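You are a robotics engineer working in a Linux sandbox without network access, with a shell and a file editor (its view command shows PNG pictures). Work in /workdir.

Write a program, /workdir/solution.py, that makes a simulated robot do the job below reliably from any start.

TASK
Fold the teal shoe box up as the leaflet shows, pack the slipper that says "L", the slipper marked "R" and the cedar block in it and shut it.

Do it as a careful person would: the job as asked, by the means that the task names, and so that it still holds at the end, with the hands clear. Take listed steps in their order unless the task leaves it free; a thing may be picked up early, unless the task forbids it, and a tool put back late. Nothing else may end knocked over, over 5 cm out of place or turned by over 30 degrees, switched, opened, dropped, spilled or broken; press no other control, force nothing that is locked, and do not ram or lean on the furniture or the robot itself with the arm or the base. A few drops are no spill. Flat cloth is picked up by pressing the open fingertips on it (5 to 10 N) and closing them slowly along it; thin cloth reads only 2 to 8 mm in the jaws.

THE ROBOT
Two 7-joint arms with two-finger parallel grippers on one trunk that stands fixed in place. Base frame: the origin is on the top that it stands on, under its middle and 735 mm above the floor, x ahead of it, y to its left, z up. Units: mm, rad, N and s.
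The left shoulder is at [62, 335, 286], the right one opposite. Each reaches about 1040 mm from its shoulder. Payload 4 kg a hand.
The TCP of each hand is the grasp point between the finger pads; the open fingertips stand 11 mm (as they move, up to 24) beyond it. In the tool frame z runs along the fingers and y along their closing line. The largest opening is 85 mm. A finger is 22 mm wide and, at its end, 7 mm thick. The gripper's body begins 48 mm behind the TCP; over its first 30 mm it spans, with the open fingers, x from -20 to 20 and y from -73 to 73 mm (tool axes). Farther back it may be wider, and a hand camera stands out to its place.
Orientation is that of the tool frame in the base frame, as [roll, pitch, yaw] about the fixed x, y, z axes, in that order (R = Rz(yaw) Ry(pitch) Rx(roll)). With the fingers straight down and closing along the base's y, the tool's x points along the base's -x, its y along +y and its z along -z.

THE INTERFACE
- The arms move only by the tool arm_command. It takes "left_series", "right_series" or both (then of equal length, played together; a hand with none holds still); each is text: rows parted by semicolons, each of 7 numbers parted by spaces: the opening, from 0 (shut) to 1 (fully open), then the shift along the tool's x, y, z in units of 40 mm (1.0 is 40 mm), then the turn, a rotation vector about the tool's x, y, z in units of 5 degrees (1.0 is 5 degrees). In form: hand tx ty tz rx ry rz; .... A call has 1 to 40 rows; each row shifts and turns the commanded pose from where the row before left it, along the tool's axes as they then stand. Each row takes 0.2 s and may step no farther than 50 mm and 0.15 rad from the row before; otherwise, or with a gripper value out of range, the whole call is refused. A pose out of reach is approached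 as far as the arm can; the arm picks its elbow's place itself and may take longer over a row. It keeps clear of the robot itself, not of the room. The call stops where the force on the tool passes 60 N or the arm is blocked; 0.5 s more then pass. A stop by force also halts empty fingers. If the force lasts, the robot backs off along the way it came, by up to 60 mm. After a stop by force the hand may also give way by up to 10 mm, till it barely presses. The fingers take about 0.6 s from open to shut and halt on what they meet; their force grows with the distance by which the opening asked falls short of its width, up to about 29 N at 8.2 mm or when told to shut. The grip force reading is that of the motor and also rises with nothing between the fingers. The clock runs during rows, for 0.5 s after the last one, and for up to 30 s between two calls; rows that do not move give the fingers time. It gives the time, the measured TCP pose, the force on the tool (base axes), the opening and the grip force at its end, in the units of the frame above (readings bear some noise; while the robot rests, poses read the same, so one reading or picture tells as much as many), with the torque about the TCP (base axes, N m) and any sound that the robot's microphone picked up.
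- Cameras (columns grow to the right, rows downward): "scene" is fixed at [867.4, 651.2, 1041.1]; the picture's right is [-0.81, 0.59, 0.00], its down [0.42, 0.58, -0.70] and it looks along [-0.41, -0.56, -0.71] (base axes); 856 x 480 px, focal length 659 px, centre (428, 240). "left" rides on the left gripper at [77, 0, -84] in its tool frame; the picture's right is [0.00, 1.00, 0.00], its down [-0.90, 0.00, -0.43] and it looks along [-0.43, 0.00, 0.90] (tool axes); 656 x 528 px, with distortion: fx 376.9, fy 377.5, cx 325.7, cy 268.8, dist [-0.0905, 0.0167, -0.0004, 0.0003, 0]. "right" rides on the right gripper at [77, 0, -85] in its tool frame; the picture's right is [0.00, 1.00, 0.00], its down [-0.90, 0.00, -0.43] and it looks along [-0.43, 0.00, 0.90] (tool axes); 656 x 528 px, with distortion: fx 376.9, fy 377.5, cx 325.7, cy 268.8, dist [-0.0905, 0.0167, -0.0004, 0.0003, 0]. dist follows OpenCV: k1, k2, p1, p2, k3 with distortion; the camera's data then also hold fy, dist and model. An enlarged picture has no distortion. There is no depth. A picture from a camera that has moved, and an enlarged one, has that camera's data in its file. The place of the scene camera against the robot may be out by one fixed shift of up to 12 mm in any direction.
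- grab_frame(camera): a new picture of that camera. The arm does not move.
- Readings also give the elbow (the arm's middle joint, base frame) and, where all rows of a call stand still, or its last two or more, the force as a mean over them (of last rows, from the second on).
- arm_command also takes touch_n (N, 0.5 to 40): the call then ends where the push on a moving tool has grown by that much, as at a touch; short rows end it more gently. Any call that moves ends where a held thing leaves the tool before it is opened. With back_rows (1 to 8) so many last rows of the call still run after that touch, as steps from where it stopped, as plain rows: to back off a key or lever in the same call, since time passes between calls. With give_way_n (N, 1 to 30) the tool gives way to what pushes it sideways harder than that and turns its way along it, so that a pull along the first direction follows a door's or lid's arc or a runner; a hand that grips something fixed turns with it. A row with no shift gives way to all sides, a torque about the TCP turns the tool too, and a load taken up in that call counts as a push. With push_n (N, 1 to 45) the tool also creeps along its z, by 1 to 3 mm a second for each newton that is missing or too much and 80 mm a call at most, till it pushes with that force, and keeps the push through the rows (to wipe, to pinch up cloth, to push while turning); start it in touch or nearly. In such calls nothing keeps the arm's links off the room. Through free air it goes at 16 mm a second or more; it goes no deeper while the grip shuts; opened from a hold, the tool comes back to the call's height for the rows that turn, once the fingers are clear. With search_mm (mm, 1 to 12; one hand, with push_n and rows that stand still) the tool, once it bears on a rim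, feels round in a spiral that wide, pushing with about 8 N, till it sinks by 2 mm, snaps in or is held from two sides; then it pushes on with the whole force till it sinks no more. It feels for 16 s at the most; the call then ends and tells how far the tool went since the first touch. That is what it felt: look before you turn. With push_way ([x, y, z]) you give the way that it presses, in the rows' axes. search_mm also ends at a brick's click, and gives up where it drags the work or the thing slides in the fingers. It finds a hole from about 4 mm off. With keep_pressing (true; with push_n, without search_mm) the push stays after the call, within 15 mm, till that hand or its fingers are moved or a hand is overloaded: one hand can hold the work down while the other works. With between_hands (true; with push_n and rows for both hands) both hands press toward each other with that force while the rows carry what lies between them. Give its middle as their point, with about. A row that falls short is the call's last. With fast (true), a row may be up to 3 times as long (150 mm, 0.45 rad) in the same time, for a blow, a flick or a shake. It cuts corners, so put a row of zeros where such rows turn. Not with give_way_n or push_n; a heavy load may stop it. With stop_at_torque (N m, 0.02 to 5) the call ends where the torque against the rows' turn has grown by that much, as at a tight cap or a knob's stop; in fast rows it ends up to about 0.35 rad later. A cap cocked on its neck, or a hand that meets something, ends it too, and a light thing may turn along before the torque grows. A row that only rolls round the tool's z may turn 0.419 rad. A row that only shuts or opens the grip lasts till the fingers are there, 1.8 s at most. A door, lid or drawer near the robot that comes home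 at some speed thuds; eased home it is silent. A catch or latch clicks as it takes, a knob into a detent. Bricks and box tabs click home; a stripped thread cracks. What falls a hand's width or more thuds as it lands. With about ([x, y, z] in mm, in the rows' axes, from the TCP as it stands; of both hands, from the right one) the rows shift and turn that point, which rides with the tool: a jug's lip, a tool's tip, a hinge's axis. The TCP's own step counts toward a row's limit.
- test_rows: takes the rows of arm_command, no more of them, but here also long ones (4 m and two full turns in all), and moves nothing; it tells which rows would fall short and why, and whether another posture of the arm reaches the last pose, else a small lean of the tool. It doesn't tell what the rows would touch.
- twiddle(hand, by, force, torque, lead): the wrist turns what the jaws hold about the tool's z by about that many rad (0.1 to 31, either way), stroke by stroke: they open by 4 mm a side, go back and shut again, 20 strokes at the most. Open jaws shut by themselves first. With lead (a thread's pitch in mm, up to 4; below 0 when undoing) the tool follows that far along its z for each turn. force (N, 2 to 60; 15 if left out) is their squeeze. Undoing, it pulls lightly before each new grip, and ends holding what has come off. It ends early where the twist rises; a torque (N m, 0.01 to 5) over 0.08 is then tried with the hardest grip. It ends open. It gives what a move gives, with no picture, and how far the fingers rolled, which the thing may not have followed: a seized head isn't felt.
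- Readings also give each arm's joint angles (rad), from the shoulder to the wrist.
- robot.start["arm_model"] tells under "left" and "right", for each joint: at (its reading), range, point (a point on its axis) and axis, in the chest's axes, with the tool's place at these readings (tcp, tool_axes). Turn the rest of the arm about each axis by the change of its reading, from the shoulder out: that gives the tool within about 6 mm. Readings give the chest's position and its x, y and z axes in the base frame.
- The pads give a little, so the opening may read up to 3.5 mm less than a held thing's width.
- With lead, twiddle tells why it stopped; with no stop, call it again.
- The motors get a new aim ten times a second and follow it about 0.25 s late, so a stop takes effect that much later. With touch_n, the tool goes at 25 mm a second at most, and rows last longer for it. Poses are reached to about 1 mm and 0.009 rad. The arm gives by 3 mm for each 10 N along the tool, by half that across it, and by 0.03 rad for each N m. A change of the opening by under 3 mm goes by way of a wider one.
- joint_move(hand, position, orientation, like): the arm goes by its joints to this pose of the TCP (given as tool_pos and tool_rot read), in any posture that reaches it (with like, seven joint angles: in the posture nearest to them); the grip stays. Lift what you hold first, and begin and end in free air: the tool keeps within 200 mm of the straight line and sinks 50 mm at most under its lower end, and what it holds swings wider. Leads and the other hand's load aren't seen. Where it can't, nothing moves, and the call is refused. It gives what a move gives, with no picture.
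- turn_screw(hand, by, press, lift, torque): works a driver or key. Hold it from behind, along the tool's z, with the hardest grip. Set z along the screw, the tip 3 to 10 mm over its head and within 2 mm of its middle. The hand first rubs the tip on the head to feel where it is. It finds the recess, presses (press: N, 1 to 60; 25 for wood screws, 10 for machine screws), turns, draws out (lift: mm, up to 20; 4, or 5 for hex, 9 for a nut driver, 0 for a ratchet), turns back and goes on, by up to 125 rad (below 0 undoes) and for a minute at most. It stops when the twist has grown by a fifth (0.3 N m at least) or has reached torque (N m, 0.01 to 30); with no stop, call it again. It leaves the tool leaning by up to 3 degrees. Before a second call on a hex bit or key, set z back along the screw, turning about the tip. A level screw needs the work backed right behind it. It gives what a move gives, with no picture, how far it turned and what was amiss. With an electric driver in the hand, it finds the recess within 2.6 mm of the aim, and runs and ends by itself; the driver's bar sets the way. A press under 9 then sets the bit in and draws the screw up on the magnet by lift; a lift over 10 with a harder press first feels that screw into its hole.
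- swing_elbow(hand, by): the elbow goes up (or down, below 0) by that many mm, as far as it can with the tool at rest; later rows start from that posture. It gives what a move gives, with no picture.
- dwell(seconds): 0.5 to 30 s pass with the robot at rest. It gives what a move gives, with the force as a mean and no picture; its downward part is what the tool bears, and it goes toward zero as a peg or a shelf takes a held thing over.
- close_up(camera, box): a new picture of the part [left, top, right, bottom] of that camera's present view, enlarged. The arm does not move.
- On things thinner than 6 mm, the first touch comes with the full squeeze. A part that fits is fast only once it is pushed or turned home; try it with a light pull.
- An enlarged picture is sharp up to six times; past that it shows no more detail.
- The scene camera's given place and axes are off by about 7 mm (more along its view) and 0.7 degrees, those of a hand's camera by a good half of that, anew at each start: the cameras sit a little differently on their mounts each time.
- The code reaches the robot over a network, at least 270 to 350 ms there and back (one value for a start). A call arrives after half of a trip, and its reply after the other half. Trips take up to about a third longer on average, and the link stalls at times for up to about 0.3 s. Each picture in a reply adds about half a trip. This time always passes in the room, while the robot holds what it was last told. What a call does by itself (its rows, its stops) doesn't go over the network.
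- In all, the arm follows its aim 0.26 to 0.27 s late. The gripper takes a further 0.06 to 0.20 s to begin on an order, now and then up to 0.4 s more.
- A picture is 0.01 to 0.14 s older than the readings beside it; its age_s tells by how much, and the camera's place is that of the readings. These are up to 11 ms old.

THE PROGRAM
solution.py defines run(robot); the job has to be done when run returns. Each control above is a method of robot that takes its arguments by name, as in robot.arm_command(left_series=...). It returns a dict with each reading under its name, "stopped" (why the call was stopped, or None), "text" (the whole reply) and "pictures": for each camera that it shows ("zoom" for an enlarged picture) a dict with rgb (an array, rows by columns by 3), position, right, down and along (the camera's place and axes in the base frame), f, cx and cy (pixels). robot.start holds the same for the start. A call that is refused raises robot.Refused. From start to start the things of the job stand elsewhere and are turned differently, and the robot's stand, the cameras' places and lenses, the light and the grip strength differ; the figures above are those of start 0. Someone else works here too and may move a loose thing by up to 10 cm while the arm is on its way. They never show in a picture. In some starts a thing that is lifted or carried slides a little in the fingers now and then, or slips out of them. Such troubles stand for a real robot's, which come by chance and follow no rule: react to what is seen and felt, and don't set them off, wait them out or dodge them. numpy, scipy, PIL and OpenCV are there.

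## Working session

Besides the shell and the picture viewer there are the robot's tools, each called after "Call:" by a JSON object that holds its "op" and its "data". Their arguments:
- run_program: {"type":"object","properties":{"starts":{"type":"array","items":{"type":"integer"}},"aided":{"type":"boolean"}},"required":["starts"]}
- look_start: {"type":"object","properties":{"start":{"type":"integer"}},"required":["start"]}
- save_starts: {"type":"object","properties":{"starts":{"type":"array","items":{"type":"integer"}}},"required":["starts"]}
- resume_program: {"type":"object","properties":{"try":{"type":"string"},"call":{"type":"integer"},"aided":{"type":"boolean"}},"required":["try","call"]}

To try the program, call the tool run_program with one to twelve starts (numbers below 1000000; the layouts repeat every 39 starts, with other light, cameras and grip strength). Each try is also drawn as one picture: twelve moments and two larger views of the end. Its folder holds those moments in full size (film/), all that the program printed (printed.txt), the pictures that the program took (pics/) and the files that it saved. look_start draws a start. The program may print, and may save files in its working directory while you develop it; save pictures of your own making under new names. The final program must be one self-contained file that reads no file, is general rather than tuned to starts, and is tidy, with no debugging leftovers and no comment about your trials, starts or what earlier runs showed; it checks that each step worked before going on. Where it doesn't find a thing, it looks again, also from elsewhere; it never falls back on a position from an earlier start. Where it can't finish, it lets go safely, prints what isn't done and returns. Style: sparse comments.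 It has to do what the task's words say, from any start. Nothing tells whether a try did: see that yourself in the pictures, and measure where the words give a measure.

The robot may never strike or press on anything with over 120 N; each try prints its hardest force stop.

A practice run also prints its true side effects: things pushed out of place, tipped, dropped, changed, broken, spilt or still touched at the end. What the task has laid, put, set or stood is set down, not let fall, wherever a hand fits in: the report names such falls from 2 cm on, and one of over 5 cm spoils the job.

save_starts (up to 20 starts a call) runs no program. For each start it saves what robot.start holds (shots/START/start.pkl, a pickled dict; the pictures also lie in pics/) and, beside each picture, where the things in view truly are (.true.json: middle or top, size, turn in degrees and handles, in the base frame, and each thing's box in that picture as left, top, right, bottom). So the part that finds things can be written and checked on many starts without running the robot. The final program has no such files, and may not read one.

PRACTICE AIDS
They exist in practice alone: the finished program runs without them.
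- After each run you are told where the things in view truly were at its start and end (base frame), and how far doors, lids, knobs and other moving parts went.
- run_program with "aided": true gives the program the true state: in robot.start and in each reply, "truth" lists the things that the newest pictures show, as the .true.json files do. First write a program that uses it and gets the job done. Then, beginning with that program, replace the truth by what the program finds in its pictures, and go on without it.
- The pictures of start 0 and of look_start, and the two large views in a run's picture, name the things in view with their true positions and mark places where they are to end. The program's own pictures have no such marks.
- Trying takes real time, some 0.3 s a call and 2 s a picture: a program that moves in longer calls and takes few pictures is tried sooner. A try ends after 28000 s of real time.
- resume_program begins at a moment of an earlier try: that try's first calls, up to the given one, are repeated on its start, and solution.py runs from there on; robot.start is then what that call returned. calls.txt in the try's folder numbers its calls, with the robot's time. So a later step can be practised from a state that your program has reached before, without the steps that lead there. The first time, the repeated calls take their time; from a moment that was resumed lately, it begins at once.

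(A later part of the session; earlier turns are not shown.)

Call:
{"op": "run_program", "data": {"starts": [209,210,213,214,216,217,218,220,221,223,224,225]}}

```text
start 209: the program ran to its end; ended at 744 s after 331 calls; force stops 0; side effects: none; picture: runs/077_start209/film.png
truly, at the start (base frame, mm): teal shoe box middle [280.0, -57.0, 2.0], turned 103.0 degrees; slipper middle [218.0, 381.0, 25.0], turned 21.0 degrees; teal shoe box inside top [276.0, -58.0, 3.0], turned 103.0 degrees; slipper middle [250.0, 293.0, 25.0], turned 18.0 degrees; cedar block middle [361.0, 383.0, 17.0], turned -66.0 degrees; teal shoe box front wall middle [388.0, -33.0, 2.0], turned to 0.0 degrees (shut 90.0, open 0.0); teal shoe box right front ear middle [356.0, 103.0, 2.0], turned to -0.0 degrees (shut 90.0, open 0.0); white work board middle [276.0, 352.0, 4.0], turned -70.0 degrees; teal shoe box right outer wall middle [248.0, 84.0, 2.0], turned to 0.0 degrees (shut 90.0, open 0.0); teal shoe box right wall top middle [239.0, 123.0, 2.0], turned to 0.0 degrees (shut 90.0, open 0.0); teal shoe box left front ear middle [418.0, -168.0, 2.0], turned to -0.0 degrees (shut 90.0, open 0.0); teal shoe box right inner wall middle [230.0, 161.0, 2.0], turned to 0.0 degrees (shut 90.0, open 0.0); teal shoe box left outer wall middle [313.0, -198.0, 2.0], turned to 0.0 degrees (shut 90.0, open 0.0); teal shoe box back wall middle [172.0, -82.0, 2.0], turned to -0.0 degrees (shut 90.0, open 0.0); teal shoe box right back ear middle [143.0, 54.0, 2.0], turned to 0.0 degrees (shut 90.0, open 0.0); teal shoe box left wall top middle [322.0, -237.0, 2.0], turned to 0.0 degrees (shut 90.0, open 0.0)
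truly, at the end (base frame, mm): teal shoe box left wall top middle [311.0, -108.0, 74.0], turned to 94.8 degrees (shut 90.0, open 0.0); teal shoe box right wall top middle [309.0, 102.0, 74.0], turned to 94.8 degrees (shut 90.0, open 0.0); teal shoe box left lid wing middle [307.0, -100.0, 44.0], turned to 89.2 degrees (shut 90.0, open 0.0); teal shoe box right lid wing middle [306.0, 94.0, 44.0], turned to 89.2 degrees (shut 90.0, open 0.0); teal shoe box right front ear middle [350.0, 102.0, 37.0], turned to 89.6 degrees (shut 90.0, open 0.0); teal shoe box left front ear middle [351.0, -108.0, 37.0], turned to 89.6 degrees (shut 90.0, open 0.0); teal shoe box left outer wall middle [311.0, -111.0, 38.0], turned to 89.6 degrees (shut 90.0, open 0.0); teal shoe box right outer wall middle [309.0, 106.0, 38.0], turned to 89.6 degrees (shut 90.0, open 0.0); teal shoe box left inner wall middle [310.0, -104.0, 38.0], turned to 84.7 degrees (shut 90.0, open 0.0); teal shoe box right inner wall middle [309.0, 99.0, 38.0], turned to 84.7 degrees (shut 90.0, open 0.0); teal shoe box lid middle [306.0, -3.0, 72.0], turned to 93.8 degrees (shut 90.0, open 0.0); teal shoe box front wall middle [385.0, -3.0, 38.0], turned to 88.9 degrees (shut 90.0, open 0.0); teal shoe box tuck flap middle [379.0, -3.0, 37.0], turned to 85.6 degrees (shut 90.0, open 0.0); teal shoe box back wall middle [235.0, -3.0, 38.0], turned to 88.0 degrees (shut 90.0, open 0.0); white work board middle [276.0, 352.0, 4.0], turned -70.0 degrees
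truly, parts that move: teal shoe box front wall turns from 90 (shut) to 0 (open) degrees: 0 at the start, 0 to 162.1 on the way, 88.9 at the end; teal shoe box right front ear turns from 90 (shut) to 0 (open) degrees: -0 at the start, -78.8 to 167.3 on the way, 89.6 at the end; teal shoe box right outer wall turns from 90 (shut) to 0 (open) degrees: 0 at the start, 0 to 90.3 on the way, 89.6 at the end; teal shoe box right wall top turns from 90 (shut) to 0 (open) degrees: 0 at the start, 0 to 155.7 on the way, 94.8 at the end; teal shoe box left front ear turns from 90 (shut) to 0 (open) degrees: -0 at the start, -78.8 to 167.6 on the way, 89.6 at the end; teal shoe box right inner wall turns from 90 (shut) to 0 (open) degrees: 0 at the start, 0 to 97.4 on the way, 84.7 at the end; teal shoe box left outer wall turns from 90 (shut) to 0 (open) degrees: 0 at the start, 0 to 90.1 on the way, 89.6 at the end; teal shoe box back wall turns from 90 (shut) to 0 (open) degrees: -0 at the start, -0.3 to 91.8 on the way, 88 at the end
The box is folded, packed and shut.

start 210: the program ran to its end; ended at 785 s after 338 calls; force stops 0; side effects: none; picture: runs/077_start210/film.png
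truly, at the start (base frame, mm): teal shoe box middle [305.0, -294.0, 2.0], turned 77.0 degrees; slipper middle [303.0, 270.0, 25.0], turned -39.0 degrees; teal shoe box inside top [301.0, -293.0, 3.0], turned 77.0 degrees; slipper middle [242.0, 199.0, 25.0], turned -42.0 degrees; cedar block middle [375.0, 147.0, 17.0], turned -126.0 degrees; teal shoe box right front ear middle [444.0, -184.0, 2.0], turned to -0.0 degrees (shut 90.0, open 0.0); white work board middle [307.0, 205.0, 4.0], turned -130.0 degrees; teal shoe box front wall middle [412.0, -319.0, 2.0], turned to 0.0 degrees (shut 90.0, open 0.0); teal shoe box right inner wall middle [357.0, -76.0, 2.0], turned to 0.0 degrees (shut 90.0, open 0.0); teal shoe box right outer wall middle [339.0, -153.0, 2.0], turned to 0.0 degrees (shut 90.0, open 0.0); teal shoe box right wall top middle [348.0, -114.0, 2.0], turned to 0.0 degrees (shut 90.0, open 0.0); teal shoe box left front ear middle [379.0, -454.0, 2.0], turned to -0.0 degrees (shut 90.0, open 0.0); teal shoe box right back ear middle [231.0, -133.0, 2.0], turned to 0.0 degrees (shut 90.0, open 0.0); teal shoe box left outer wall middle [271.0, -435.0, 2.0], turned to 0.0 degrees (shut 90.0, open 0.0); teal shoe box back wall middle [197.0, -268.0, 2.0], turned to -0.0 degrees (shut 90.0, open 0.0); teal shoe box left wall top middle [262.0, -473.0, 2.0], turned to 0.0 degrees (shut 90.0, open 0.0)
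truly, at the end (base frame, mm): teal shoe box right wall top middle [325.0, 15.0, 74.0], turned to 94.7 degrees (shut 90.0, open 0.0); teal shoe box left wall top middle [341.0, -195.0, 74.0], turned to 94.8 degrees (shut 90.0, open 0.0); teal shoe box right lid wing middle [322.0, 7.0, 44.0], turned to 88.6 degrees (shut 90.0, open 0.0); teal shoe box left lid wing middle [338.0, -188.0, 44.0], turned to 88.5 degrees (shut 90.0, open 0.0); teal shoe box right front ear middle [365.0, 18.0, 37.0], turned to 89.6 degrees (shut 90.0, open 0.0); teal shoe box right outer wall middle [324.0, 18.0, 38.0], turned to 89.7 degrees (shut 90.0, open 0.0); teal shoe box left front ear middle [381.0, -192.0, 37.0], turned to 89.6 degrees (shut 90.0, open 0.0); teal shoe box left outer wall middle [341.0, -198.0, 38.0], turned to 89.7 degrees (shut 90.0, open 0.0); teal shoe box right inner wall middle [325.0, 11.0, 38.0], turned to 85.3 degrees (shut 90.0, open 0.0); teal shoe box left inner wall middle [341.0, -191.0, 38.0], turned to 85.3 degrees (shut 90.0, open 0.0); teal shoe box lid middle [329.0, -90.0, 72.0], turned to 93.6 degrees (shut 90.0, open 0.0); teal shoe box front wall middle [407.0, -84.0, 38.0], turned to 89.6 degrees (shut 90.0, open 0.0); teal shoe box tuck flap middle [402.0, -84.0, 37.0], turned to 85.8 degrees (shut 90.0, open 0.0); white work board middle [307.0, 205.0, 4.0], turned -130.0 degrees; teal shoe box back wall middle [258.0, -96.0, 38.0], turned to 88.2 degrees (shut 90.0, open 0.0)
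truly, parts that move: teal shoe box right front ear turns from 90 (shut) to 0 (open) degrees: -0 at the start, -78.8 to 167.4 on the way, 89.6 at the end; teal shoe box front wall turns from 90 (shut) to 0 (open) degrees: 0 at the start, 0 to 162.3 on the way, 89.6 at the end; teal shoe box right inner wall turns from 90 (shut) to 0 (open) degrees: 0 at the start, 0 to 110.4 on the way, 85.3 at the end; teal shoe box right outer wall turns from 90 (shut) to 0 (open) degrees: 0 at the start, 0 to 90.3 on the way, 89.7 at the end; teal shoe box right wall top turns from 90 (shut) to 0 (open) degrees: 0 at the start, 0 to 156.2 on the way, 94.7 at the end; teal shoe box left front ear turns from 90 (shut) to 0 (open) degrees: -0 at the start, -78.8 to 167.2 on the way, 89.6 at the end; teal shoe box right back ear turns from 90 (shut) to 0 (open) degrees: 0 at the start, 0 to 170.1 on the way, 89.6 at the end; teal shoe box left outer wall turns from 90 (shut) to 0 (open) degrees: 0 at the start, 0 to 90.2 on the way, 89.7 at the end
The box is folded, packed and shut.

start 213: the program ran to its end; ended at 959 s after 412 calls; force stops 0; side effects: none; picture: runs/077_start213/film.png
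truly, at the start (base frame, mm): teal shoe box middle [227.0, -268.0, 2.0], turned 101.0 degrees; slipper middle [346.0, 289.0, 25.0], turned -107.0 degrees; teal shoe box inside top [223.0, -269.0, 3.0], turned 101.0 degrees; slipper middle [257.0, 318.0, 25.0], turned -110.0 degrees; cedar block middle [260.0, 176.0, 17.0], turned 166.0 degrees; teal shoe box front wall middle [336.0, -247.0, 2.0], turned to 0.0 degrees (shut 90.0, open 0.0); teal shoe box right front ear middle [308.0, -111.0, 2.0], turned to -0.0 degrees (shut 90.0, open 0.0); white work board middle [288.0, 261.0, 4.0], turned 162.0 degrees; teal shoe box left front ear middle [361.0, -383.0, 2.0], turned to -0.0 degrees (shut 90.0, open 0.0); teal shoe box right outer wall middle [199.0, -126.0, 2.0], turned to 0.0 degrees (shut 90.0, open 0.0); teal shoe box right wall top middle [192.0, -87.0, 2.0], turned to 0.0 degrees (shut 90.0, open 0.0); teal shoe box right inner wall middle [184.0, -48.0, 2.0], turned to 0.0 degrees (shut 90.0, open 0.0); teal shoe box left outer wall middle [255.0, -410.0, 2.0], turned to 0.0 degrees (shut 90.0, open 0.0); teal shoe box left wall top middle [263.0, -450.0, 2.0], turned to 0.0 degrees (shut 90.0, open 0.0); teal shoe box back wall middle [119.0, -290.0, 2.0], turned to -0.0 degrees (shut 90.0, open 0.0)
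truly, at the end (base frame, mm): teal shoe box middle [362.0, -118.0, 2.0], turned 96.0 degrees; teal shoe box left wall top middle [373.0, -223.0, 74.0], turned to 94.8 degrees (shut 90.0, open 0.0); teal shoe box right wall top middle [352.0, -14.0, 74.0], turned to 94.7 degrees (shut 90.0, open 0.0); teal shoe box left lid wing middle [368.0, -216.0, 44.0], turned to 89.2 degrees (shut 90.0, open 0.0); teal shoe box right lid wing middle [348.0, -22.0, 44.0], turned to 88.8 degrees (shut 90.0, open 0.0); teal shoe box left front ear middle [415.0, -219.0, 39.0], turned to 89.6 degrees (shut 90.0, open 0.0); teal shoe box right front ear middle [394.0, -10.0, 39.0], turned to 89.6 degrees (shut 90.0, open 0.0); teal shoe box left outer wall middle [373.0, -226.0, 38.0], turned to 89.6 degrees (shut 90.0, open 0.0); teal shoe box right outer wall middle [351.0, -10.0, 38.0], turned to 89.6 degrees (shut 90.0, open 0.0); teal shoe box left inner wall middle [373.0, -219.0, 38.0], turned to 84.7 degrees (shut 90.0, open 0.0); teal shoe box right inner wall middle [352.0, -17.0, 38.0], turned to 85.1 degrees (shut 90.0, open 0.0); teal shoe box lid middle [357.0, -119.0, 72.0], turned to 94.5 degrees (shut 90.0, open 0.0); teal shoe box front wall middle [438.0, -111.0, 38.0], turned to 86.8 degrees (shut 90.0, open 0.0); teal shoe box tuck flap middle [431.0, -111.0, 37.0], turned to 84.8 degrees (shut 90.0, open 0.0); teal shoe box back wall middle [287.0, -126.0, 38.0], turned to 87.3 degrees (shut 90.0, open 0.0); white work board middle [288.0, 261.0, 4.0], turned 162.0 degrees
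truly, parts that move: teal shoe box front wall turns from 90 (shut) to 0 (open) degrees: 0 at the start, 0 to 161.5 on the way, 86.8 at the end; teal shoe box right front ear turns from 90 (shut) to 0 (open) degrees: -0 at the start, -77.6 to 167.6 on the way, 89.6 at the end; teal shoe box left front ear turns from 90 (shut) to 0 (open) degrees: -0 at the start, -77.6 to 167.6 on the way, 89.6 at the end; teal shoe box right outer wall turns from 90 (shut) to 0 (open) degrees: 0 at the start, 0 to 90.3 on the way, 89.6 at the end; teal shoe box right wall top turns from 90 (shut) to 0 (open) degrees: 0 at the start, 0 to 156 on the way, 94.7 at the end; teal shoe box right inner wall turns from 90 (shut) to 0 (open) degrees: 0 at the start, 0 to 104.6 on the way, 85.1 at the end; teal shoe box left outer wall turns from 90 (shut) to 0 (open) degrees: 0 at the start, 0 to 90.1 on the way, 89.6 at the end; teal shoe box left wall top turns from 90 (shut) to 0 (open) degrees: 0 at the start, 0 to 156 on the way, 94.8 at the end
slipper R: it slipped out of the fingers
cedar block: it is not between the fingers
cedar block: it slipped out of the fingers
The box is folded, packed and shut.

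start 214: the program ran to its end; ended at 735 s after 318 calls; force stops 0; side effects: none; picture: runs/077_start214/film.png
truly, at the start (base frame, mm): teal shoe box middle [294.0, -143.0, 2.0], turned 85.0 degrees; slipper middle [245.0, 256.0, 25.0], turned 109.0 degrees; teal shoe box inside top [290.0, -142.0, 3.0], turned 85.0 degrees; slipper middle [335.0, 284.0, 25.0], turned 106.0 degrees; cedar block middle [249.0, 399.0, 17.0], turned 22.0 degrees; teal shoe box right front ear middle [415.0, -14.0, 2.0], turned to -0.0 degrees (shut 90.0, open 0.0); teal shoe box front wall middle [404.0, -152.0, 2.0], turned to 0.0 degrees (shut 90.0, open 0.0); white work board middle [276.0, 313.0, 4.0], turned 18.0 degrees; teal shoe box right outer wall middle [306.0, 2.0, 2.0], turned to 0.0 degrees (shut 90.0, open 0.0); teal shoe box right wall top middle [310.0, 41.0, 2.0], turned to 0.0 degrees (shut 90.0, open 0.0); teal shoe box right inner wall middle [313.0, 81.0, 2.0], turned to 0.0 degrees (shut 90.0, open 0.0); teal shoe box left front ear middle [391.0, -290.0, 2.0], turned to -0.0 degrees (shut 90.0, open 0.0); teal shoe box right back ear middle [197.0, 5.0, 2.0], turned to 0.0 degrees (shut 90.0, open 0.0); teal shoe box left outer wall middle [282.0, -287.0, 2.0], turned to 0.0 degrees (shut 90.0, open 0.0); teal shoe box back wall middle [184.0, -133.0, 2.0], turned to -0.0 degrees (shut 90.0, open 0.0); teal shoe box left wall top middle [279.0, -327.0, 2.0], turned to 0.0 degrees (shut 90.0, open 0.0)
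truly, at the end (base frame, mm): teal shoe box right wall top middle [312.0, 108.0, 74.0], turned to 94.6 degrees (shut 90.0, open 0.0); teal shoe box left wall top middle [307.0, -102.0, 74.0], turned to 94.7 degrees (shut 90.0, open 0.0); teal shoe box right lid wing middle [309.0, 101.0, 44.0], turned to 88.2 degrees (shut 90.0, open 0.0); teal shoe box left lid wing middle [305.0, -94.0, 44.0], turned to 89.1 degrees (shut 90.0, open 0.0); teal shoe box left front ear middle [347.0, -103.0, 37.0], turned to 89.6 degrees (shut 90.0, open 0.0); teal shoe box right front ear middle [352.0, 107.0, 37.0], turned to 89.6 degrees (shut 90.0, open 0.0); teal shoe box right outer wall middle [312.0, 112.0, 38.0], turned to 89.7 degrees (shut 90.0, open 0.0); teal shoe box left outer wall middle [307.0, -105.0, 38.0], turned to 89.7 degrees (shut 90.0, open 0.0); teal shoe box right inner wall middle [312.0, 105.0, 38.0], turned to 85.8 degrees (shut 90.0, open 0.0); teal shoe box left inner wall middle [307.0, -98.0, 38.0], turned to 84.8 degrees (shut 90.0, open 0.0); teal shoe box lid middle [306.0, 3.0, 72.0], turned to 93.1 degrees (shut 90.0, open 0.0); teal shoe box front wall middle [384.0, 1.0, 38.0], turned to 89.6 degrees (shut 90.0, open 0.0); teal shoe box tuck flap middle [379.0, 1.0, 37.0], turned to 86.3 degrees (shut 90.0, open 0.0); teal shoe box back wall middle [235.0, 5.0, 38.0], turned to 88.7 degrees (shut 90.0, open 0.0); white work board middle [276.0, 313.0, 4.0], turned 18.0 degrees
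truly, parts that move: teal shoe box right front ear turns from 90 (shut) to 0 (open) degrees: -0 at the start, -78.8 to 166.3 on the way, 89.6 at the end; teal shoe box front wall turns from 90 (shut) to 0 (open) degrees: 0 at the start, 0 to 162.4 on the way, 89.6 at the end; teal shoe box right outer wall turns from 90 (shut) to 0 (open) degrees: 0 at the start, 0 to 90.3 on the way, 89.7 at the end; teal shoe box right wall top turns from 90 (shut) to 0 (open) degrees: 0 at the start, 0 to 155.8 on the way, 94.6 at the end; teal shoe box right inner wall turns from 90 (shut) to 0 (open) degrees: 0 at the start, 0 to 106.7 on the way, 85.8 at the end; teal shoe box left front ear turns from 90 (shut) to 0 (open) degrees: -0 at the start, -78.8 to 166.5 on the way, 89.6 at the end; teal shoe box right back ear turns from 90 (shut) to 0 (open) degrees: 0 at the start, 0 to 171.3 on the way, 89.6 at the end; teal shoe box left outer wall turns from 90 (shut) to 0 (open) degrees: 0 at the start, 0 to 90.3 on the way, 89.7 at the end
The box is folded, packed and shut.

start 216: the program ran to its end; ended at 772 s after 327 calls; force stops 0; side effects: none; picture: runs/077_start216/film.png
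truly, at the start (base frame, mm): teal shoe box middle [267.0, -248.0, 2.0], turned 121.0 degrees; slipper middle [234.0, 179.0, 25.0], turned 80.0 degrees; teal shoe box inside top [264.0, -250.0, 3.0], turned 121.0 degrees; slipper middle [326.0, 161.0, 25.0], turned 77.0 degrees; cedar block middle [306.0, 302.0, 17.0], turned -7.0 degrees; teal shoe box front wall middle [361.0, -191.0, 2.0], turned to 0.0 degrees (shut 90.0, open 0.0); teal shoe box left front ear middle [433.0, -310.0, 2.0], turned to -0.0 degrees (shut 90.0, open 0.0); white work board middle [288.0, 214.0, 4.0], turned -11.0 degrees; teal shoe box right front ear middle [288.0, -73.0, 2.0], turned to -0.0 degrees (shut 90.0, open 0.0); teal shoe box left outer wall middle [343.0, -372.0, 2.0], turned to 0.0 degrees (shut 90.0, open 0.0); teal shoe box right outer wall middle [191.0, -125.0, 2.0], turned to 0.0 degrees (shut 90.0, open 0.0); teal shoe box left wall top middle [364.0, -406.0, 2.0], turned to 0.0 degrees (shut 90.0, open 0.0); teal shoe box right wall top middle [171.0, -91.0, 2.0], turned to 0.0 degrees (shut 90.0, open 0.0); teal shoe box left inner wall middle [384.0, -440.0, 2.0], turned to 0.0 degrees (shut 90.0, open 0.0); teal shoe box back wall middle [173.0, -306.0, 2.0], turned to -0.0 degrees (shut 90.0, open 0.0); teal shoe box right inner wall middle [150.0, -57.0, 2.0], turned to 0.0 degrees (shut 90.0, open 0.0)
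truly, at the end (base frame, mm): teal shoe box left wall top middle [346.0, -196.0, 74.0], turned to 94.8 degrees (shut 90.0, open 0.0); teal shoe box right wall top middle [328.0, 14.0, 74.0], turned to 94.6 degrees (shut 90.0, open 0.0); teal shoe box right lid wing middle [323.0, 6.0, 44.0], turned to 88.9 degrees (shut 90.0, open 0.0); teal shoe box left lid wing middle [340.0, -189.0, 44.0], turned to 89.2 degrees (shut 90.0, open 0.0); teal shoe box right front ear middle [368.0, 17.0, 37.0], turned to 89.6 degrees (shut 90.0, open 0.0); teal shoe box left front ear middle [387.0, -192.0, 37.0], turned to 89.6 degrees (shut 90.0, open 0.0); teal shoe box left outer wall middle [347.0, -199.0, 38.0], turned to 89.6 degrees (shut 90.0, open 0.0); teal shoe box right outer wall middle [328.0, 17.0, 38.0], turned to 89.6 degrees (shut 90.0, open 0.0); teal shoe box right inner wall middle [328.0, 10.0, 38.0], turned to 85.1 degrees (shut 90.0, open 0.0); teal shoe box left inner wall middle [346.0, -192.0, 38.0], turned to 84.7 degrees (shut 90.0, open 0.0); teal shoe box lid middle [331.0, -92.0, 72.0], turned to 95.6 degrees (shut 90.0, open 0.0); teal shoe box front wall middle [411.0, -85.0, 38.0], turned to 89.5 degrees (shut 90.0, open 0.0); teal shoe box tuck flap middle [405.0, -85.0, 37.0], turned to 83.6 degrees (shut 90.0, open 0.0); teal shoe box back wall middle [261.0, -98.0, 38.0], turned to 86.2 degrees (shut 90.0, open 0.0); white work board middle [289.0, 214.0, 4.0], turned -11.0 degrees
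truly, parts that move: teal shoe box front wall turns from 90 (shut) to 0 (open) degrees: 0 at the start, 0 to 162.2 on the way, 89.5 at the end; teal shoe box left front ear turns from 90 (shut) to 0 (open) degrees: -0 at the start, -78.8 to 168.6 on the way, 89.6 at the end; teal shoe box right front ear turns from 90 (shut) to 0 (open) degrees: -0 at the start, -78.8 to 165.7 on the way, 89.6 at the end; teal shoe box left outer wall turns from 90 (shut) to 0 (open) degrees: 0 at the start, 0 to 89.9 on the way, 89.6 at the end; teal shoe box right outer wall turns from 90 (shut) to 0 (open) degrees: 0 at the start, 0 to 90.3 on the way, 89.6 at the end; teal shoe box left wall top turns from 90 (shut) to 0 (open) degrees: 0 at the start, 0 to 156 on the way, 94.8 at the end; teal shoe box right wall top turns from 90 (shut) to 0 (open) degrees: 0 at the start, 0 to 155.7 on the way, 94.6 at the end; teal shoe box left inner wall turns from 90 (shut) to 0 (open) degrees: 0 at the start, 0 to 107.4 on the way, 84.7 at the end
The box is folded, packed and shut.

start 217: the program ran to its end; ended at 923 s after 401 calls; force stops 0; side effects: none; picture: runs/077_start217/film.png
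truly, at the start (base frame, mm): teal shoe box middle [258.0, 83.0, 2.0], turned 110.0 degrees; slipper middle [151.0, 548.0, 25.0], turned -167.0 degrees; teal shoe box inside top [255.0, 82.0, 3.0], turned 110.0 degrees; slipper middle [131.0, 640.0, 25.0], turned -170.0 degrees; cedar block middle [9.0, 566.0, 17.0], turned 106.0 degrees; teal shoe box left front ear middle [408.0, -10.0, 2.0], turned to -0.0 degrees (shut 90.0, open 0.0); teal shoe box front wall middle [362.0, 121.0, 2.0], turned to 0.0 degrees (shut 90.0, open 0.0); white work board middle [97.0, 585.0, 4.0], turned 102.0 degrees; teal shoe box left outer wall middle [308.0, -53.0, 2.0], turned to 0.0 degrees (shut 90.0, open 0.0); teal shoe box left wall top middle [321.0, -91.0, 2.0], turned to 0.0 degrees (shut 90.0, open 0.0); teal shoe box left inner wall middle [335.0, -128.0, 2.0], turned to 0.0 degrees (shut 90.0, open 0.0); teal shoe box left back ear middle [203.0, -84.0, 2.0], turned to 0.0 degrees (shut 90.0, open 0.0); teal shoe box back wall middle [154.0, 46.0, 2.0], turned to -0.0 degrees (shut 90.0, open 0.0); teal shoe box right front ear middle [314.0, 251.0, 2.0], turned to -0.0 degrees (shut 90.0, open 0.0); teal shoe box right outer wall middle [209.0, 220.0, 2.0], turned to 0.0 degrees (shut 90.0, open 0.0); teal shoe box right wall top middle [196.0, 257.0, 2.0], turned to 0.0 degrees (shut 90.0, open 0.0)
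truly, at the end (base frame, mm): teal shoe box right wall top middle [322.0, 45.0, 74.0], turned to 94.6 degrees (shut 90.0, open 0.0); teal shoe box right lid wing middle [318.0, 37.0, 44.0], turned to 89.1 degrees (shut 90.0, open 0.0); teal shoe box right front ear middle [362.0, 48.0, 37.0], turned to 89.6 degrees (shut 90.0, open 0.0); teal shoe box right outer wall middle [322.0, 49.0, 38.0], turned to 89.6 degrees (shut 90.0, open 0.0); teal shoe box right inner wall middle [322.0, 42.0, 38.0], turned to 84.9 degrees (shut 90.0, open 0.0); teal shoe box left wall top middle [337.0, -164.0, 74.0], turned to 94.7 degrees (shut 90.0, open 0.0); teal shoe box lid middle [325.0, -60.0, 72.0], turned to 94.5 degrees (shut 90.0, open 0.0); teal shoe box front wall middle [404.0, -54.0, 38.0], turned to 89.3 degrees (shut 90.0, open 0.0); teal shoe box left lid wing middle [332.0, -157.0, 44.0], turned to 89.1 degrees (shut 90.0, open 0.0); teal shoe box tuck flap middle [398.0, -55.0, 37.0], turned to 84.8 degrees (shut 90.0, open 0.0); teal shoe box left inner wall middle [337.0, -161.0, 38.0], turned to 84.8 degrees (shut 90.0, open 0.0); teal shoe box left outer wall middle [338.0, -168.0, 38.0], turned to 89.6 degrees (shut 90.0, open 0.0); teal shoe box left front ear middle [378.0, -161.0, 37.0], turned to 89.6 degrees (shut 90.0, open 0.0); teal shoe box back wall middle [254.0, -65.0, 38.0], turned to 87.3 degrees (shut 90.0, open 0.0)
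truly, parts that move: teal shoe box left front ear turns from 90 (shut) to 0 (open) degrees: -0 at the start, -78.8 to 167.2 on the way, 89.6 at the end; teal shoe box front wall turns from 90 (shut) to 0 (open) degrees: 0 at the start, 0 to 162.6 on the way, 89.3 at the end; teal shoe box left outer wall turns from 90 (shut) to 0 (open) degrees: 0 at the start, 0 to 90 on the way, 89.6 at the end; teal shoe box left wall top turns from 90 (shut) to 0 (open) degrees: 0 at the start, 0 to 155.9 on the way, 94.7 at the end; teal shoe box left inner wall turns from 90 (shut) to 0 (open) degrees: 0 at the start, 0 to 110 on the way, 84.8 at the end; teal shoe box left back ear turns from 90 (shut) to 0 (open) degrees: 0 at the start, 0 to 170.5 on the way, 89.6 at the end; teal shoe box back wall turns from 90 (shut) to 0 (open) degrees: -0 at the start, -0.4 to 91.2 on the way, 87.3 at the end; teal shoe box right front ear turns from 90 (shut) to 0 (open) degrees: -0 at the start, -78.8 to 167.3 on the way, 89.6 at the end
slipper L: the fingers missed it
slipper L: a hand met something on its way down
The box is folded, packed and shut.

start 218: the program ran to its end; ended at 733 s after 323 calls; force stops 0; side effects: none; picture: runs/077_start218/film.png
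truly, at the start (base frame, mm): teal shoe box middle [279.0, 217.0, 2.0], turned 87.0 degrees; slipper middle [204.0, 614.0, 25.0], turned 13.0 degrees; teal shoe box inside top [275.0, 217.0, 3.0], turned 87.0 degrees; slipper middle [223.0, 523.0, 25.0], turned 10.0 degrees; cedar block middle [346.0, 597.0, 17.0], turned -74.0 degrees; teal shoe box left front ear middle [381.0, 73.0, 2.0], turned to -0.0 degrees (shut 90.0, open 0.0); teal shoe box left inner wall middle [268.0, -7.0, 2.0], turned to 0.0 degrees (shut 90.0, open 0.0); teal shoe box left wall top middle [270.0, 32.0, 2.0], turned to 0.0 degrees (shut 90.0, open 0.0); teal shoe box left outer wall middle [272.0, 72.0, 2.0], turned to 0.0 degrees (shut 90.0, open 0.0); white work board middle [258.0, 578.0, 4.0], turned -78.0 degrees; teal shoe box front wall middle [389.0, 211.0, 2.0], turned to 0.0 degrees (shut 90.0, open 0.0); teal shoe box left back ear middle [163.0, 84.0, 2.0], turned to 0.0 degrees (shut 90.0, open 0.0); teal shoe box right inner wall middle [290.0, 441.0, 2.0], turned to 0.0 degrees (shut 90.0, open 0.0); teal shoe box right wall top middle [288.0, 401.0, 2.0], turned to 0.0 degrees (shut 90.0, open 0.0); teal shoe box right front ear middle [395.0, 350.0, 2.0], turned to -0.0 degrees (shut 90.0, open 0.0); teal shoe box back wall middle [168.0, 222.0, 2.0], turned to -0.0 degrees (shut 90.0, open 0.0)
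truly, at the end (base frame, mm): teal shoe box left wall top middle [334.0, -10.0, 74.0], turned to 94.7 degrees (shut 90.0, open 0.0); teal shoe box right wall top middle [365.0, 198.0, 74.0], turned to 94.8 degrees (shut 90.0, open 0.0); teal shoe box left lid wing middle [332.0, -2.0, 44.0], turned to 89.0 degrees (shut 90.0, open 0.0); teal shoe box right lid wing middle [361.0, 191.0, 44.0], turned to 89.2 degrees (shut 90.0, open 0.0); teal shoe box right front ear middle [406.0, 192.0, 37.0], turned to 89.6 degrees (shut 90.0, open 0.0); teal shoe box left front ear middle [374.0, -16.0, 37.0], turned to 89.6 degrees (shut 90.0, open 0.0); teal shoe box left outer wall middle [334.0, -13.0, 38.0], turned to 89.6 degrees (shut 90.0, open 0.0); teal shoe box right outer wall middle [366.0, 201.0, 38.0], turned to 89.6 degrees (shut 90.0, open 0.0); teal shoe box left inner wall middle [335.0, -6.0, 38.0], turned to 85.0 degrees (shut 90.0, open 0.0); teal shoe box right inner wall middle [365.0, 194.0, 38.0], turned to 84.7 degrees (shut 90.0, open 0.0); teal shoe box lid middle [346.0, 95.0, 72.0], turned to 93.9 degrees (shut 90.0, open 0.0); teal shoe box front wall middle [424.0, 83.0, 38.0], turned to 89.0 degrees (shut 90.0, open 0.0); teal shoe box tuck flap middle [418.0, 84.0, 37.0], turned to 85.5 degrees (shut 90.0, open 0.0); teal shoe box back wall middle [275.0, 105.0, 38.0], turned to 87.9 degrees (shut 90.0, open 0.0)
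truly, parts that move: teal shoe box left front ear turns from 90 (shut) to 0 (open) degrees: -0 at the start, -78.8 to 166.8 on the way, 89.6 at the end; teal shoe box left inner wall turns from 90 (shut) to 0 (open) degrees: 0 at the start, 0 to 101.1 on the way, 85 at the end; teal shoe box left wall top turns from 90 (shut) to 0 (open) degrees: 0 at the start, 0 to 156 on the way, 94.7 at the end; teal shoe box left outer wall turns from 90 (shut) to 0 (open) degrees: 0 at the start, 0 to 90.2 on the way, 89.6 at the end; teal shoe box front wall turns from 90 (shut) to 0 (open) degrees: 0 at the start, 0 to 162.6 on the way, 89 at the end; teal shoe box left back ear turns from 90 (shut) to 0 (open) degrees: 0 at the start, 0 to 169.6 on the way, 89.6 at the end; teal shoe box right inner wall turns from 90 (shut) to 0 (open) degrees: 0 at the start, 0 to 101.4 on the way, 84.7 at the end; teal shoe box right wall top turns from 90 (shut) to 0 (open) degrees: 0 at the start, 0 to 155.8 on the way, 94.8 at the end
The box is folded, packed and shut.

start 220: the program ran to its end; ended at 751 s after 332 calls; force stops 0; side effects: none; picture: runs/077_start220/film.png
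truly, at the start (base frame, mm): teal shoe box middle [325.0, 164.0, 2.0], turned 91.0 degrees; slipper middle [237.0, 649.0, 25.0], turned -97.0 degrees; teal shoe box inside top [321.0, 164.0, 3.0], turned 91.0 degrees; slipper middle [145.0, 662.0, 25.0], turned -100.0 degrees; cedar block middle [172.0, 522.0, 17.0], turned 176.0 degrees; teal shoe box left outer wall middle [327.0, 19.0, 2.0], turned to 0.0 degrees (shut 90.0, open 0.0); teal shoe box left wall top middle [327.0, -20.0, 2.0], turned to 0.0 degrees (shut 90.0, open 0.0); teal shoe box left front ear middle [436.0, 27.0, 2.0], turned to -0.0 degrees (shut 90.0, open 0.0); teal shoe box left inner wall middle [328.0, -60.0, 2.0], turned to 0.0 degrees (shut 90.0, open 0.0); white work board middle [185.0, 611.0, 4.0], turned 172.0 degrees; teal shoe box left back ear middle [218.0, 24.0, 2.0], turned to 0.0 degrees (shut 90.0, open 0.0); teal shoe box front wall middle [436.0, 166.0, 2.0], turned to 0.0 degrees (shut 90.0, open 0.0); teal shoe box back wall middle [215.0, 163.0, 2.0], turned to -0.0 degrees (shut 90.0, open 0.0); teal shoe box left lid wing middle [106.0, 37.0, 2.0], turned to 0.0 degrees (shut 90.0, open 0.0)
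truly, at the end (base frame, mm): teal shoe box right wall top middle [323.0, 47.0, 74.0], turned to 94.8 degrees (shut 90.0, open 0.0); teal shoe box right lid wing middle [320.0, 39.0, 44.0], turned to 89.2 degrees (shut 90.0, open 0.0); teal shoe box right front ear middle [364.0, 50.0, 37.0], turned to 89.6 degrees (shut 90.0, open 0.0); teal shoe box right outer wall middle [323.0, 51.0, 38.0], turned to 89.6 degrees (shut 90.0, open 0.0); teal shoe box right inner wall middle [323.0, 43.0, 38.0], turned to 84.7 degrees (shut 90.0, open 0.0); teal shoe box left wall top middle [338.0, -163.0, 74.0], turned to 94.7 degrees (shut 90.0, open 0.0); teal shoe box lid middle [326.0, -58.0, 72.0], turned to 93.9 degrees (shut 90.0, open 0.0); teal shoe box left lid wing middle [334.0, -155.0, 44.0], turned to 89.2 degrees (shut 90.0, open 0.0); teal shoe box front wall middle [405.0, -52.0, 38.0], turned to 88.8 degrees (shut 90.0, open 0.0); teal shoe box tuck flap middle [400.0, -53.0, 37.0], turned to 85.4 degrees (shut 90.0, open 0.0); teal shoe box left inner wall middle [338.0, -159.0, 38.0], turned to 84.7 degrees (shut 90.0, open 0.0); teal shoe box left outer wall middle [338.0, -166.0, 38.0], turned to 89.6 degrees (shut 90.0, open 0.0); teal shoe box left front ear middle [379.0, -160.0, 37.0], turned to 89.6 degrees (shut 90.0, open 0.0); teal shoe box back wall middle [256.0, -63.0, 38.0], turned to 87.9 degrees (shut 90.0, open 0.0)
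truly, parts that move: teal shoe box left outer wall turns from 90 (shut) to 0 (open) degrees: 0 at the start, 0 to 90 on the way, 89.6 at the end; teal shoe box left wall top turns from 90 (shut) to 0 (open) degrees: 0 at the start, 0 to 155.8 on the way, 94.7 at the end; teal shoe box left front ear turns from 90 (shut) to 0 (open) degrees: -0 at the start, -78.8 to 167.2 on the way, 89.6 at the end; teal shoe box left inner wall turns from 90 (shut) to 0 (open) degrees: 0 at the start, 0 to 102.7 on the way, 84.7 at the end; teal shoe box left back ear turns from 90 (shut) to 0 (open) degrees: 0 at the start, 0 to 171.7 on the way, 89.6 at the end; teal shoe box front wall turns from 90 (shut) to 0 (open) degrees: 0 at the start, 0 to 162.3 on the way, 88.8 at the end; teal shoe box back wall turns from 90 (shut) to 0 (open) degrees: -0 at the start, -0.2 to 91.2 on the way, 87.9 at the end; teal shoe box left lid wing turns from 90 (shut) to 0 (open) degrees: 0 at the start, 0 to 93.1 on the way, 89.2 at the end
The box is folded, packed and shut.

start 221: the program ran to its end; ended at 719 s after 315 calls; force stops 0; side effects: none; picture: runs/077_start221/film.png
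truly, at the start (base frame, mm): teal shoe box middle [326.0, 125.0, 2.0], turned 74.0 degrees; slipper middle [237.0, 583.0, 25.0], turned -148.0 degrees; teal shoe box inside top [322.0, 126.0, 3.0], turned 74.0 degrees; slipper middle [189.0, 663.0, 25.0], turned -151.0 degrees; cedar block middle [97.0, 554.0, 17.0], turned 125.0 degrees; teal shoe box left front ear middle [393.0, -38.0, 2.0], turned to -0.0 degrees (shut 90.0, open 0.0); teal shoe box front wall middle [432.0, 95.0, 2.0], turned to 0.0 degrees (shut 90.0, open 0.0); teal shoe box left outer wall middle [286.0, -14.0, 2.0], turned to 0.0 degrees (shut 90.0, open 0.0); teal shoe box left wall top middle [275.0, -53.0, 2.0], turned to 0.0 degrees (shut 90.0, open 0.0); teal shoe box left inner wall middle [264.0, -90.0, 2.0], turned to 0.0 degrees (shut 90.0, open 0.0); teal shoe box left back ear middle [183.0, 22.0, 2.0], turned to 0.0 degrees (shut 90.0, open 0.0); teal shoe box back wall middle [220.0, 156.0, 2.0], turned to -0.0 degrees (shut 90.0, open 0.0); teal shoe box right front ear middle [469.0, 228.0, 2.0], turned to -0.0 degrees (shut 90.0, open 0.0); white work board middle [174.0, 600.0, 4.0], turned 121.0 degrees; teal shoe box right outer wall middle [366.0, 264.0, 2.0], turned to 0.0 degrees (shut 90.0, open 0.0); teal shoe box right wall top middle [377.0, 303.0, 2.0], turned to 0.0 degrees (shut 90.0, open 0.0)
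truly, at the end (base frame, mm): teal shoe box left wall top middle [330.0, -11.0, 74.0], turned to 94.7 degrees (shut 90.0, open 0.0); teal shoe box right wall top middle [364.0, 196.0, 74.0], turned to 94.8 degrees (shut 90.0, open 0.0); teal shoe box left lid wing middle [327.0, -3.0, 44.0], turned to 89.1 degrees (shut 90.0, open 0.0); teal shoe box right lid wing middle [359.0, 189.0, 44.0], turned to 89.2 degrees (shut 90.0, open 0.0); teal shoe box right front ear middle [404.0, 190.0, 37.0], turned to 89.6 degrees (shut 90.0, open 0.0); teal shoe box left front ear middle [370.0, -18.0, 37.0], turned to 89.6 degrees (shut 90.0, open 0.0); teal shoe box left outer wall middle [329.0, -15.0, 38.0], turned to 89.6 degrees (shut 90.0, open 0.0); teal shoe box right outer wall middle [364.0, 200.0, 38.0], turned to 89.6 degrees (shut 90.0, open 0.0); teal shoe box left inner wall middle [331.0, -8.0, 38.0], turned to 84.8 degrees (shut 90.0, open 0.0); teal shoe box right inner wall middle [363.0, 193.0, 38.0], turned to 84.7 degrees (shut 90.0, open 0.0); teal shoe box lid middle [342.0, 93.0, 72.0], turned to 94.3 degrees (shut 90.0, open 0.0); teal shoe box front wall middle [420.0, 81.0, 38.0], turned to 89.3 degrees (shut 90.0, open 0.0); teal shoe box tuck flap middle [415.0, 81.0, 37.0], turned to 85.1 degrees (shut 90.0, open 0.0); teal shoe box back wall middle [272.0, 105.0, 38.0], turned to 87.5 degrees (shut 90.0, open 0.0)
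truly, parts that move: teal shoe box left front ear turns from 90 (shut) to 0 (open) degrees: -0 at the start, -78.9 to 167.7 on the way, 89.6 at the end; teal shoe box front wall turns from 90 (shut) to 0 (open) degrees: 0 at the start, 0 to 161.9 on the way, 89.3 at the end; teal shoe box left outer wall turns from 90 (shut) to 0 (open) degrees: 0 at the start, 0 to 90.1 on the way, 89.6 at the end; teal shoe box left wall top turns from 90 (shut) to 0 (open) degrees: 0 at the start, 0 to 155.9 on the way, 94.7 at the end; teal shoe box left inner wall turns from 90 (shut) to 0 (open) degrees: 0 at the start, 0 to 108.3 on the way, 84.8 at the end; teal shoe box left back ear turns from 90 (shut) to 0 (open) degrees: 0 at the start, 0 to 171.3 on the way, 89.6 at the end; teal shoe box back wall turns from 90 (shut) to 0 (open) degrees: -0 at the start, -0.3 to 90.4 on the way, 87.5 at the end; teal shoe box right front ear turns from 90 (shut) to 0 (open) degrees: -0 at the start, -78.9 to 167.4 on the way, 89.6 at the end
The box is folded, packed and shut.

start 223: the program ran to its end; ended at 747 s after 330 calls; force stops 0; side effects: none; picture: runs/077_start223/film.png
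truly, at the start (base frame, mm): teal shoe box middle [294.0, -246.0, 2.0], turned 75.0 degrees; slipper middle [279.0, 242.0, 25.0], turned 55.0 degrees; teal shoe box inside top [290.0, -245.0, 3.0], turned 75.0 degrees; slipper middle [355.0, 186.0, 25.0], turned 52.0 degrees; cedar block middle [397.0, 323.0, 17.0], turned -32.0 degrees; teal shoe box right front ear middle [436.0, -140.0, 2.0], turned to -0.0 degrees (shut 90.0, open 0.0); teal shoe box right outer wall middle [332.0, -106.0, 2.0], turned to 0.0 degrees (shut 90.0, open 0.0); teal shoe box right wall top middle [342.0, -68.0, 2.0], turned to 0.0 degrees (shut 90.0, open 0.0); teal shoe box front wall middle [401.0, -275.0, 2.0], turned to 0.0 degrees (shut 90.0, open 0.0); teal shoe box right inner wall middle [352.0, -30.0, 2.0], turned to 0.0 degrees (shut 90.0, open 0.0); white work board middle [344.0, 250.0, 4.0], turned -36.0 degrees; teal shoe box right back ear middle [224.0, -84.0, 2.0], turned to 0.0 degrees (shut 90.0, open 0.0); teal shoe box back wall middle [187.0, -218.0, 2.0], turned to -0.0 degrees (shut 90.0, open 0.0); teal shoe box left front ear middle [364.0, -409.0, 2.0], turned to -0.0 degrees (shut 90.0, open 0.0); teal shoe box left outer wall middle [257.0, -387.0, 2.0], turned to 0.0 degrees (shut 90.0, open 0.0); teal shoe box right lid wing middle [113.0, -69.0, 2.0], turned to 0.0 degrees (shut 90.0, open 0.0)
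truly, at the end (base frame, mm): teal shoe box right wall top middle [323.0, -45.0, 74.0], turned to 94.6 degrees (shut 90.0, open 0.0); teal shoe box left wall top middle [338.0, -255.0, 74.0], turned to 94.8 degrees (shut 90.0, open 0.0); teal shoe box right lid wing middle [320.0, -53.0, 44.0], turned to 88.2 degrees (shut 90.0, open 0.0); teal shoe box left lid wing middle [335.0, -248.0, 44.0], turned to 88.6 degrees (shut 90.0, open 0.0); teal shoe box right front ear middle [363.0, -42.0, 37.0], turned to 89.6 degrees (shut 90.0, open 0.0); teal shoe box left front ear middle [379.0, -252.0, 37.0], turned to 89.6 degrees (shut 90.0, open 0.0); teal shoe box right outer wall middle [323.0, -42.0, 38.0], turned to 89.7 degrees (shut 90.0, open 0.0); teal shoe box left outer wall middle [339.0, -259.0, 38.0], turned to 89.7 degrees (shut 90.0, open 0.0); teal shoe box right inner wall middle [323.0, -49.0, 38.0], turned to 85.7 degrees (shut 90.0, open 0.0); teal shoe box left inner wall middle [338.0, -252.0, 38.0], turned to 85.2 degrees (shut 90.0, open 0.0); teal shoe box lid middle [327.0, -151.0, 72.0], turned to 93.4 degrees (shut 90.0, open 0.0); teal shoe box front wall middle [405.0, -145.0, 38.0], turned to 89.3 degrees (shut 90.0, open 0.0); teal shoe box tuck flap middle [400.0, -145.0, 37.0], turned to 86.1 degrees (shut 90.0, open 0.0); teal shoe box back wall middle [256.0, -156.0, 38.0], turned to 88.4 degrees (shut 90.0, open 0.0); white work board middle [344.0, 250.0, 4.0], turned -36.0 degrees
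truly, parts that move: teal shoe box right front ear turns from 90 (shut) to 0 (open) degrees: -0 at the start, -78.8 to 167.5 on the way, 89.6 at the end; teal shoe box right outer wall turns from 90 (shut) to 0 (open) degrees: 0 at the start, 0 to 90.4 on the way, 89.7 at the end; teal shoe box right wall top turns from 90 (shut) to 0 (open) degrees: 0 at the start, 0 to 155.9 on the way, 94.6 at the end; teal shoe box front wall turns from 90 (shut) to 0 (open) degrees: 0 at the start, 0 to 162.3 on the way, 89.3 at the end; teal shoe box right inner wall turns from 90 (shut) to 0 (open) degrees: 0 at the start, 0 to 102.4 on the way, 85.7 at the end; teal shoe box right back ear turns from 90 (shut) to 0 (open) degrees: 0 at the start, 0 to 171.5 on the way, 89.6 at the end; teal shoe box back wall turns from 90 (shut) to 0 (open) degrees: -0 at the start, -0.3 to 91.8 on the way, 88.4 at the end; teal shoe box left front ear turns from 90 (shut) to 0 (open) degrees: -0 at the start, -78.8 to 167.4 on the way, 89.6 at the end
The box is folded, packed and shut.

start 224: the program ran to its end; ended at 947 s after 403 calls; force stops 0; side effects: none; picture: runs/077_start224/film.png
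truly, at the start (base frame, mm): teal shoe box middle [319.0, -151.0, 2.0], turned 100.0 degrees; slipper middle [201.0, 277.0, 25.0], turned 72.0 degrees; teal shoe box inside top [315.0, -151.0, 3.0], turned 100.0 degrees; slipper middle [289.0, 246.0, 25.0], turned 69.0 degrees; cedar block middle [290.0, 389.0, 17.0], turned -15.0 degrees; teal shoe box right front ear middle [402.0, 5.0, 2.0], turned to -0.0 degrees (shut 90.0, open 0.0); teal shoe box right outer wall middle [294.0, -8.0, 2.0], turned to 0.0 degrees (shut 90.0, open 0.0); teal shoe box front wall middle [428.0, -131.0, 2.0], turned to 0.0 degrees (shut 90.0, open 0.0); teal shoe box right wall top middle [287.0, 32.0, 2.0], turned to 0.0 degrees (shut 90.0, open 0.0); teal shoe box right inner wall middle [280.0, 70.0, 2.0], turned to 0.0 degrees (shut 90.0, open 0.0); white work board middle [260.0, 304.0, 4.0], turned -19.0 degrees; teal shoe box right back ear middle [187.0, -33.0, 2.0], turned to 0.0 degrees (shut 90.0, open 0.0); teal shoe box back wall middle [210.0, -170.0, 2.0], turned to -0.0 degrees (shut 90.0, open 0.0); teal shoe box left front ear middle [451.0, -268.0, 2.0], turned to -0.0 degrees (shut 90.0, open 0.0); teal shoe box left outer wall middle [344.0, -293.0, 2.0], turned to 0.0 degrees (shut 90.0, open 0.0); teal shoe box left wall top middle [351.0, -333.0, 2.0], turned to 0.0 degrees (shut 90.0, open 0.0)
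truly, at the end (base frame, mm): teal shoe box right wall top middle [304.0, 104.0, 74.0], turned to 94.8 degrees (shut 90.0, open 0.0); teal shoe box left wall top middle [322.0, -106.0, 74.0], turned to 94.7 degrees (shut 90.0, open 0.0); teal shoe box right lid wing middle [301.0, 96.0, 44.0], turned to 88.9 degrees (shut 90.0, open 0.0); teal shoe box left lid wing middle [317.0, -98.0, 44.0], turned to 89.1 degrees (shut 90.0, open 0.0); teal shoe box right front ear middle [345.0, 107.0, 37.0], turned to 89.6 degrees (shut 90.0, open 0.0); teal shoe box left front ear middle [363.0, -102.0, 37.0], turned to 89.6 degrees (shut 90.0, open 0.0); teal shoe box right outer wall middle [304.0, 107.0, 38.0], turned to 89.6 degrees (shut 90.0, open 0.0); teal shoe box left outer wall middle [322.0, -109.0, 38.0], turned to 89.6 degrees (shut 90.0, open 0.0); teal shoe box right inner wall middle [305.0, 100.0, 38.0], turned to 84.9 degrees (shut 90.0, open 0.0); teal shoe box left inner wall middle [322.0, -102.0, 38.0], turned to 84.8 degrees (shut 90.0, open 0.0); teal shoe box lid middle [308.0, -1.0, 72.0], turned to 94.5 degrees (shut 90.0, open 0.0); teal shoe box front wall middle [387.0, 5.0, 38.0], turned to 88.9 degrees (shut 90.0, open 0.0); teal shoe box tuck flap middle [382.0, 5.0, 37.0], turned to 84.8 degrees (shut 90.0, open 0.0); teal shoe box back wall middle [238.0, -7.0, 38.0], turned to 87.3 degrees (shut 90.0, open 0.0); white work board middle [260.0, 304.0, 4.0], turned -19.0 degrees
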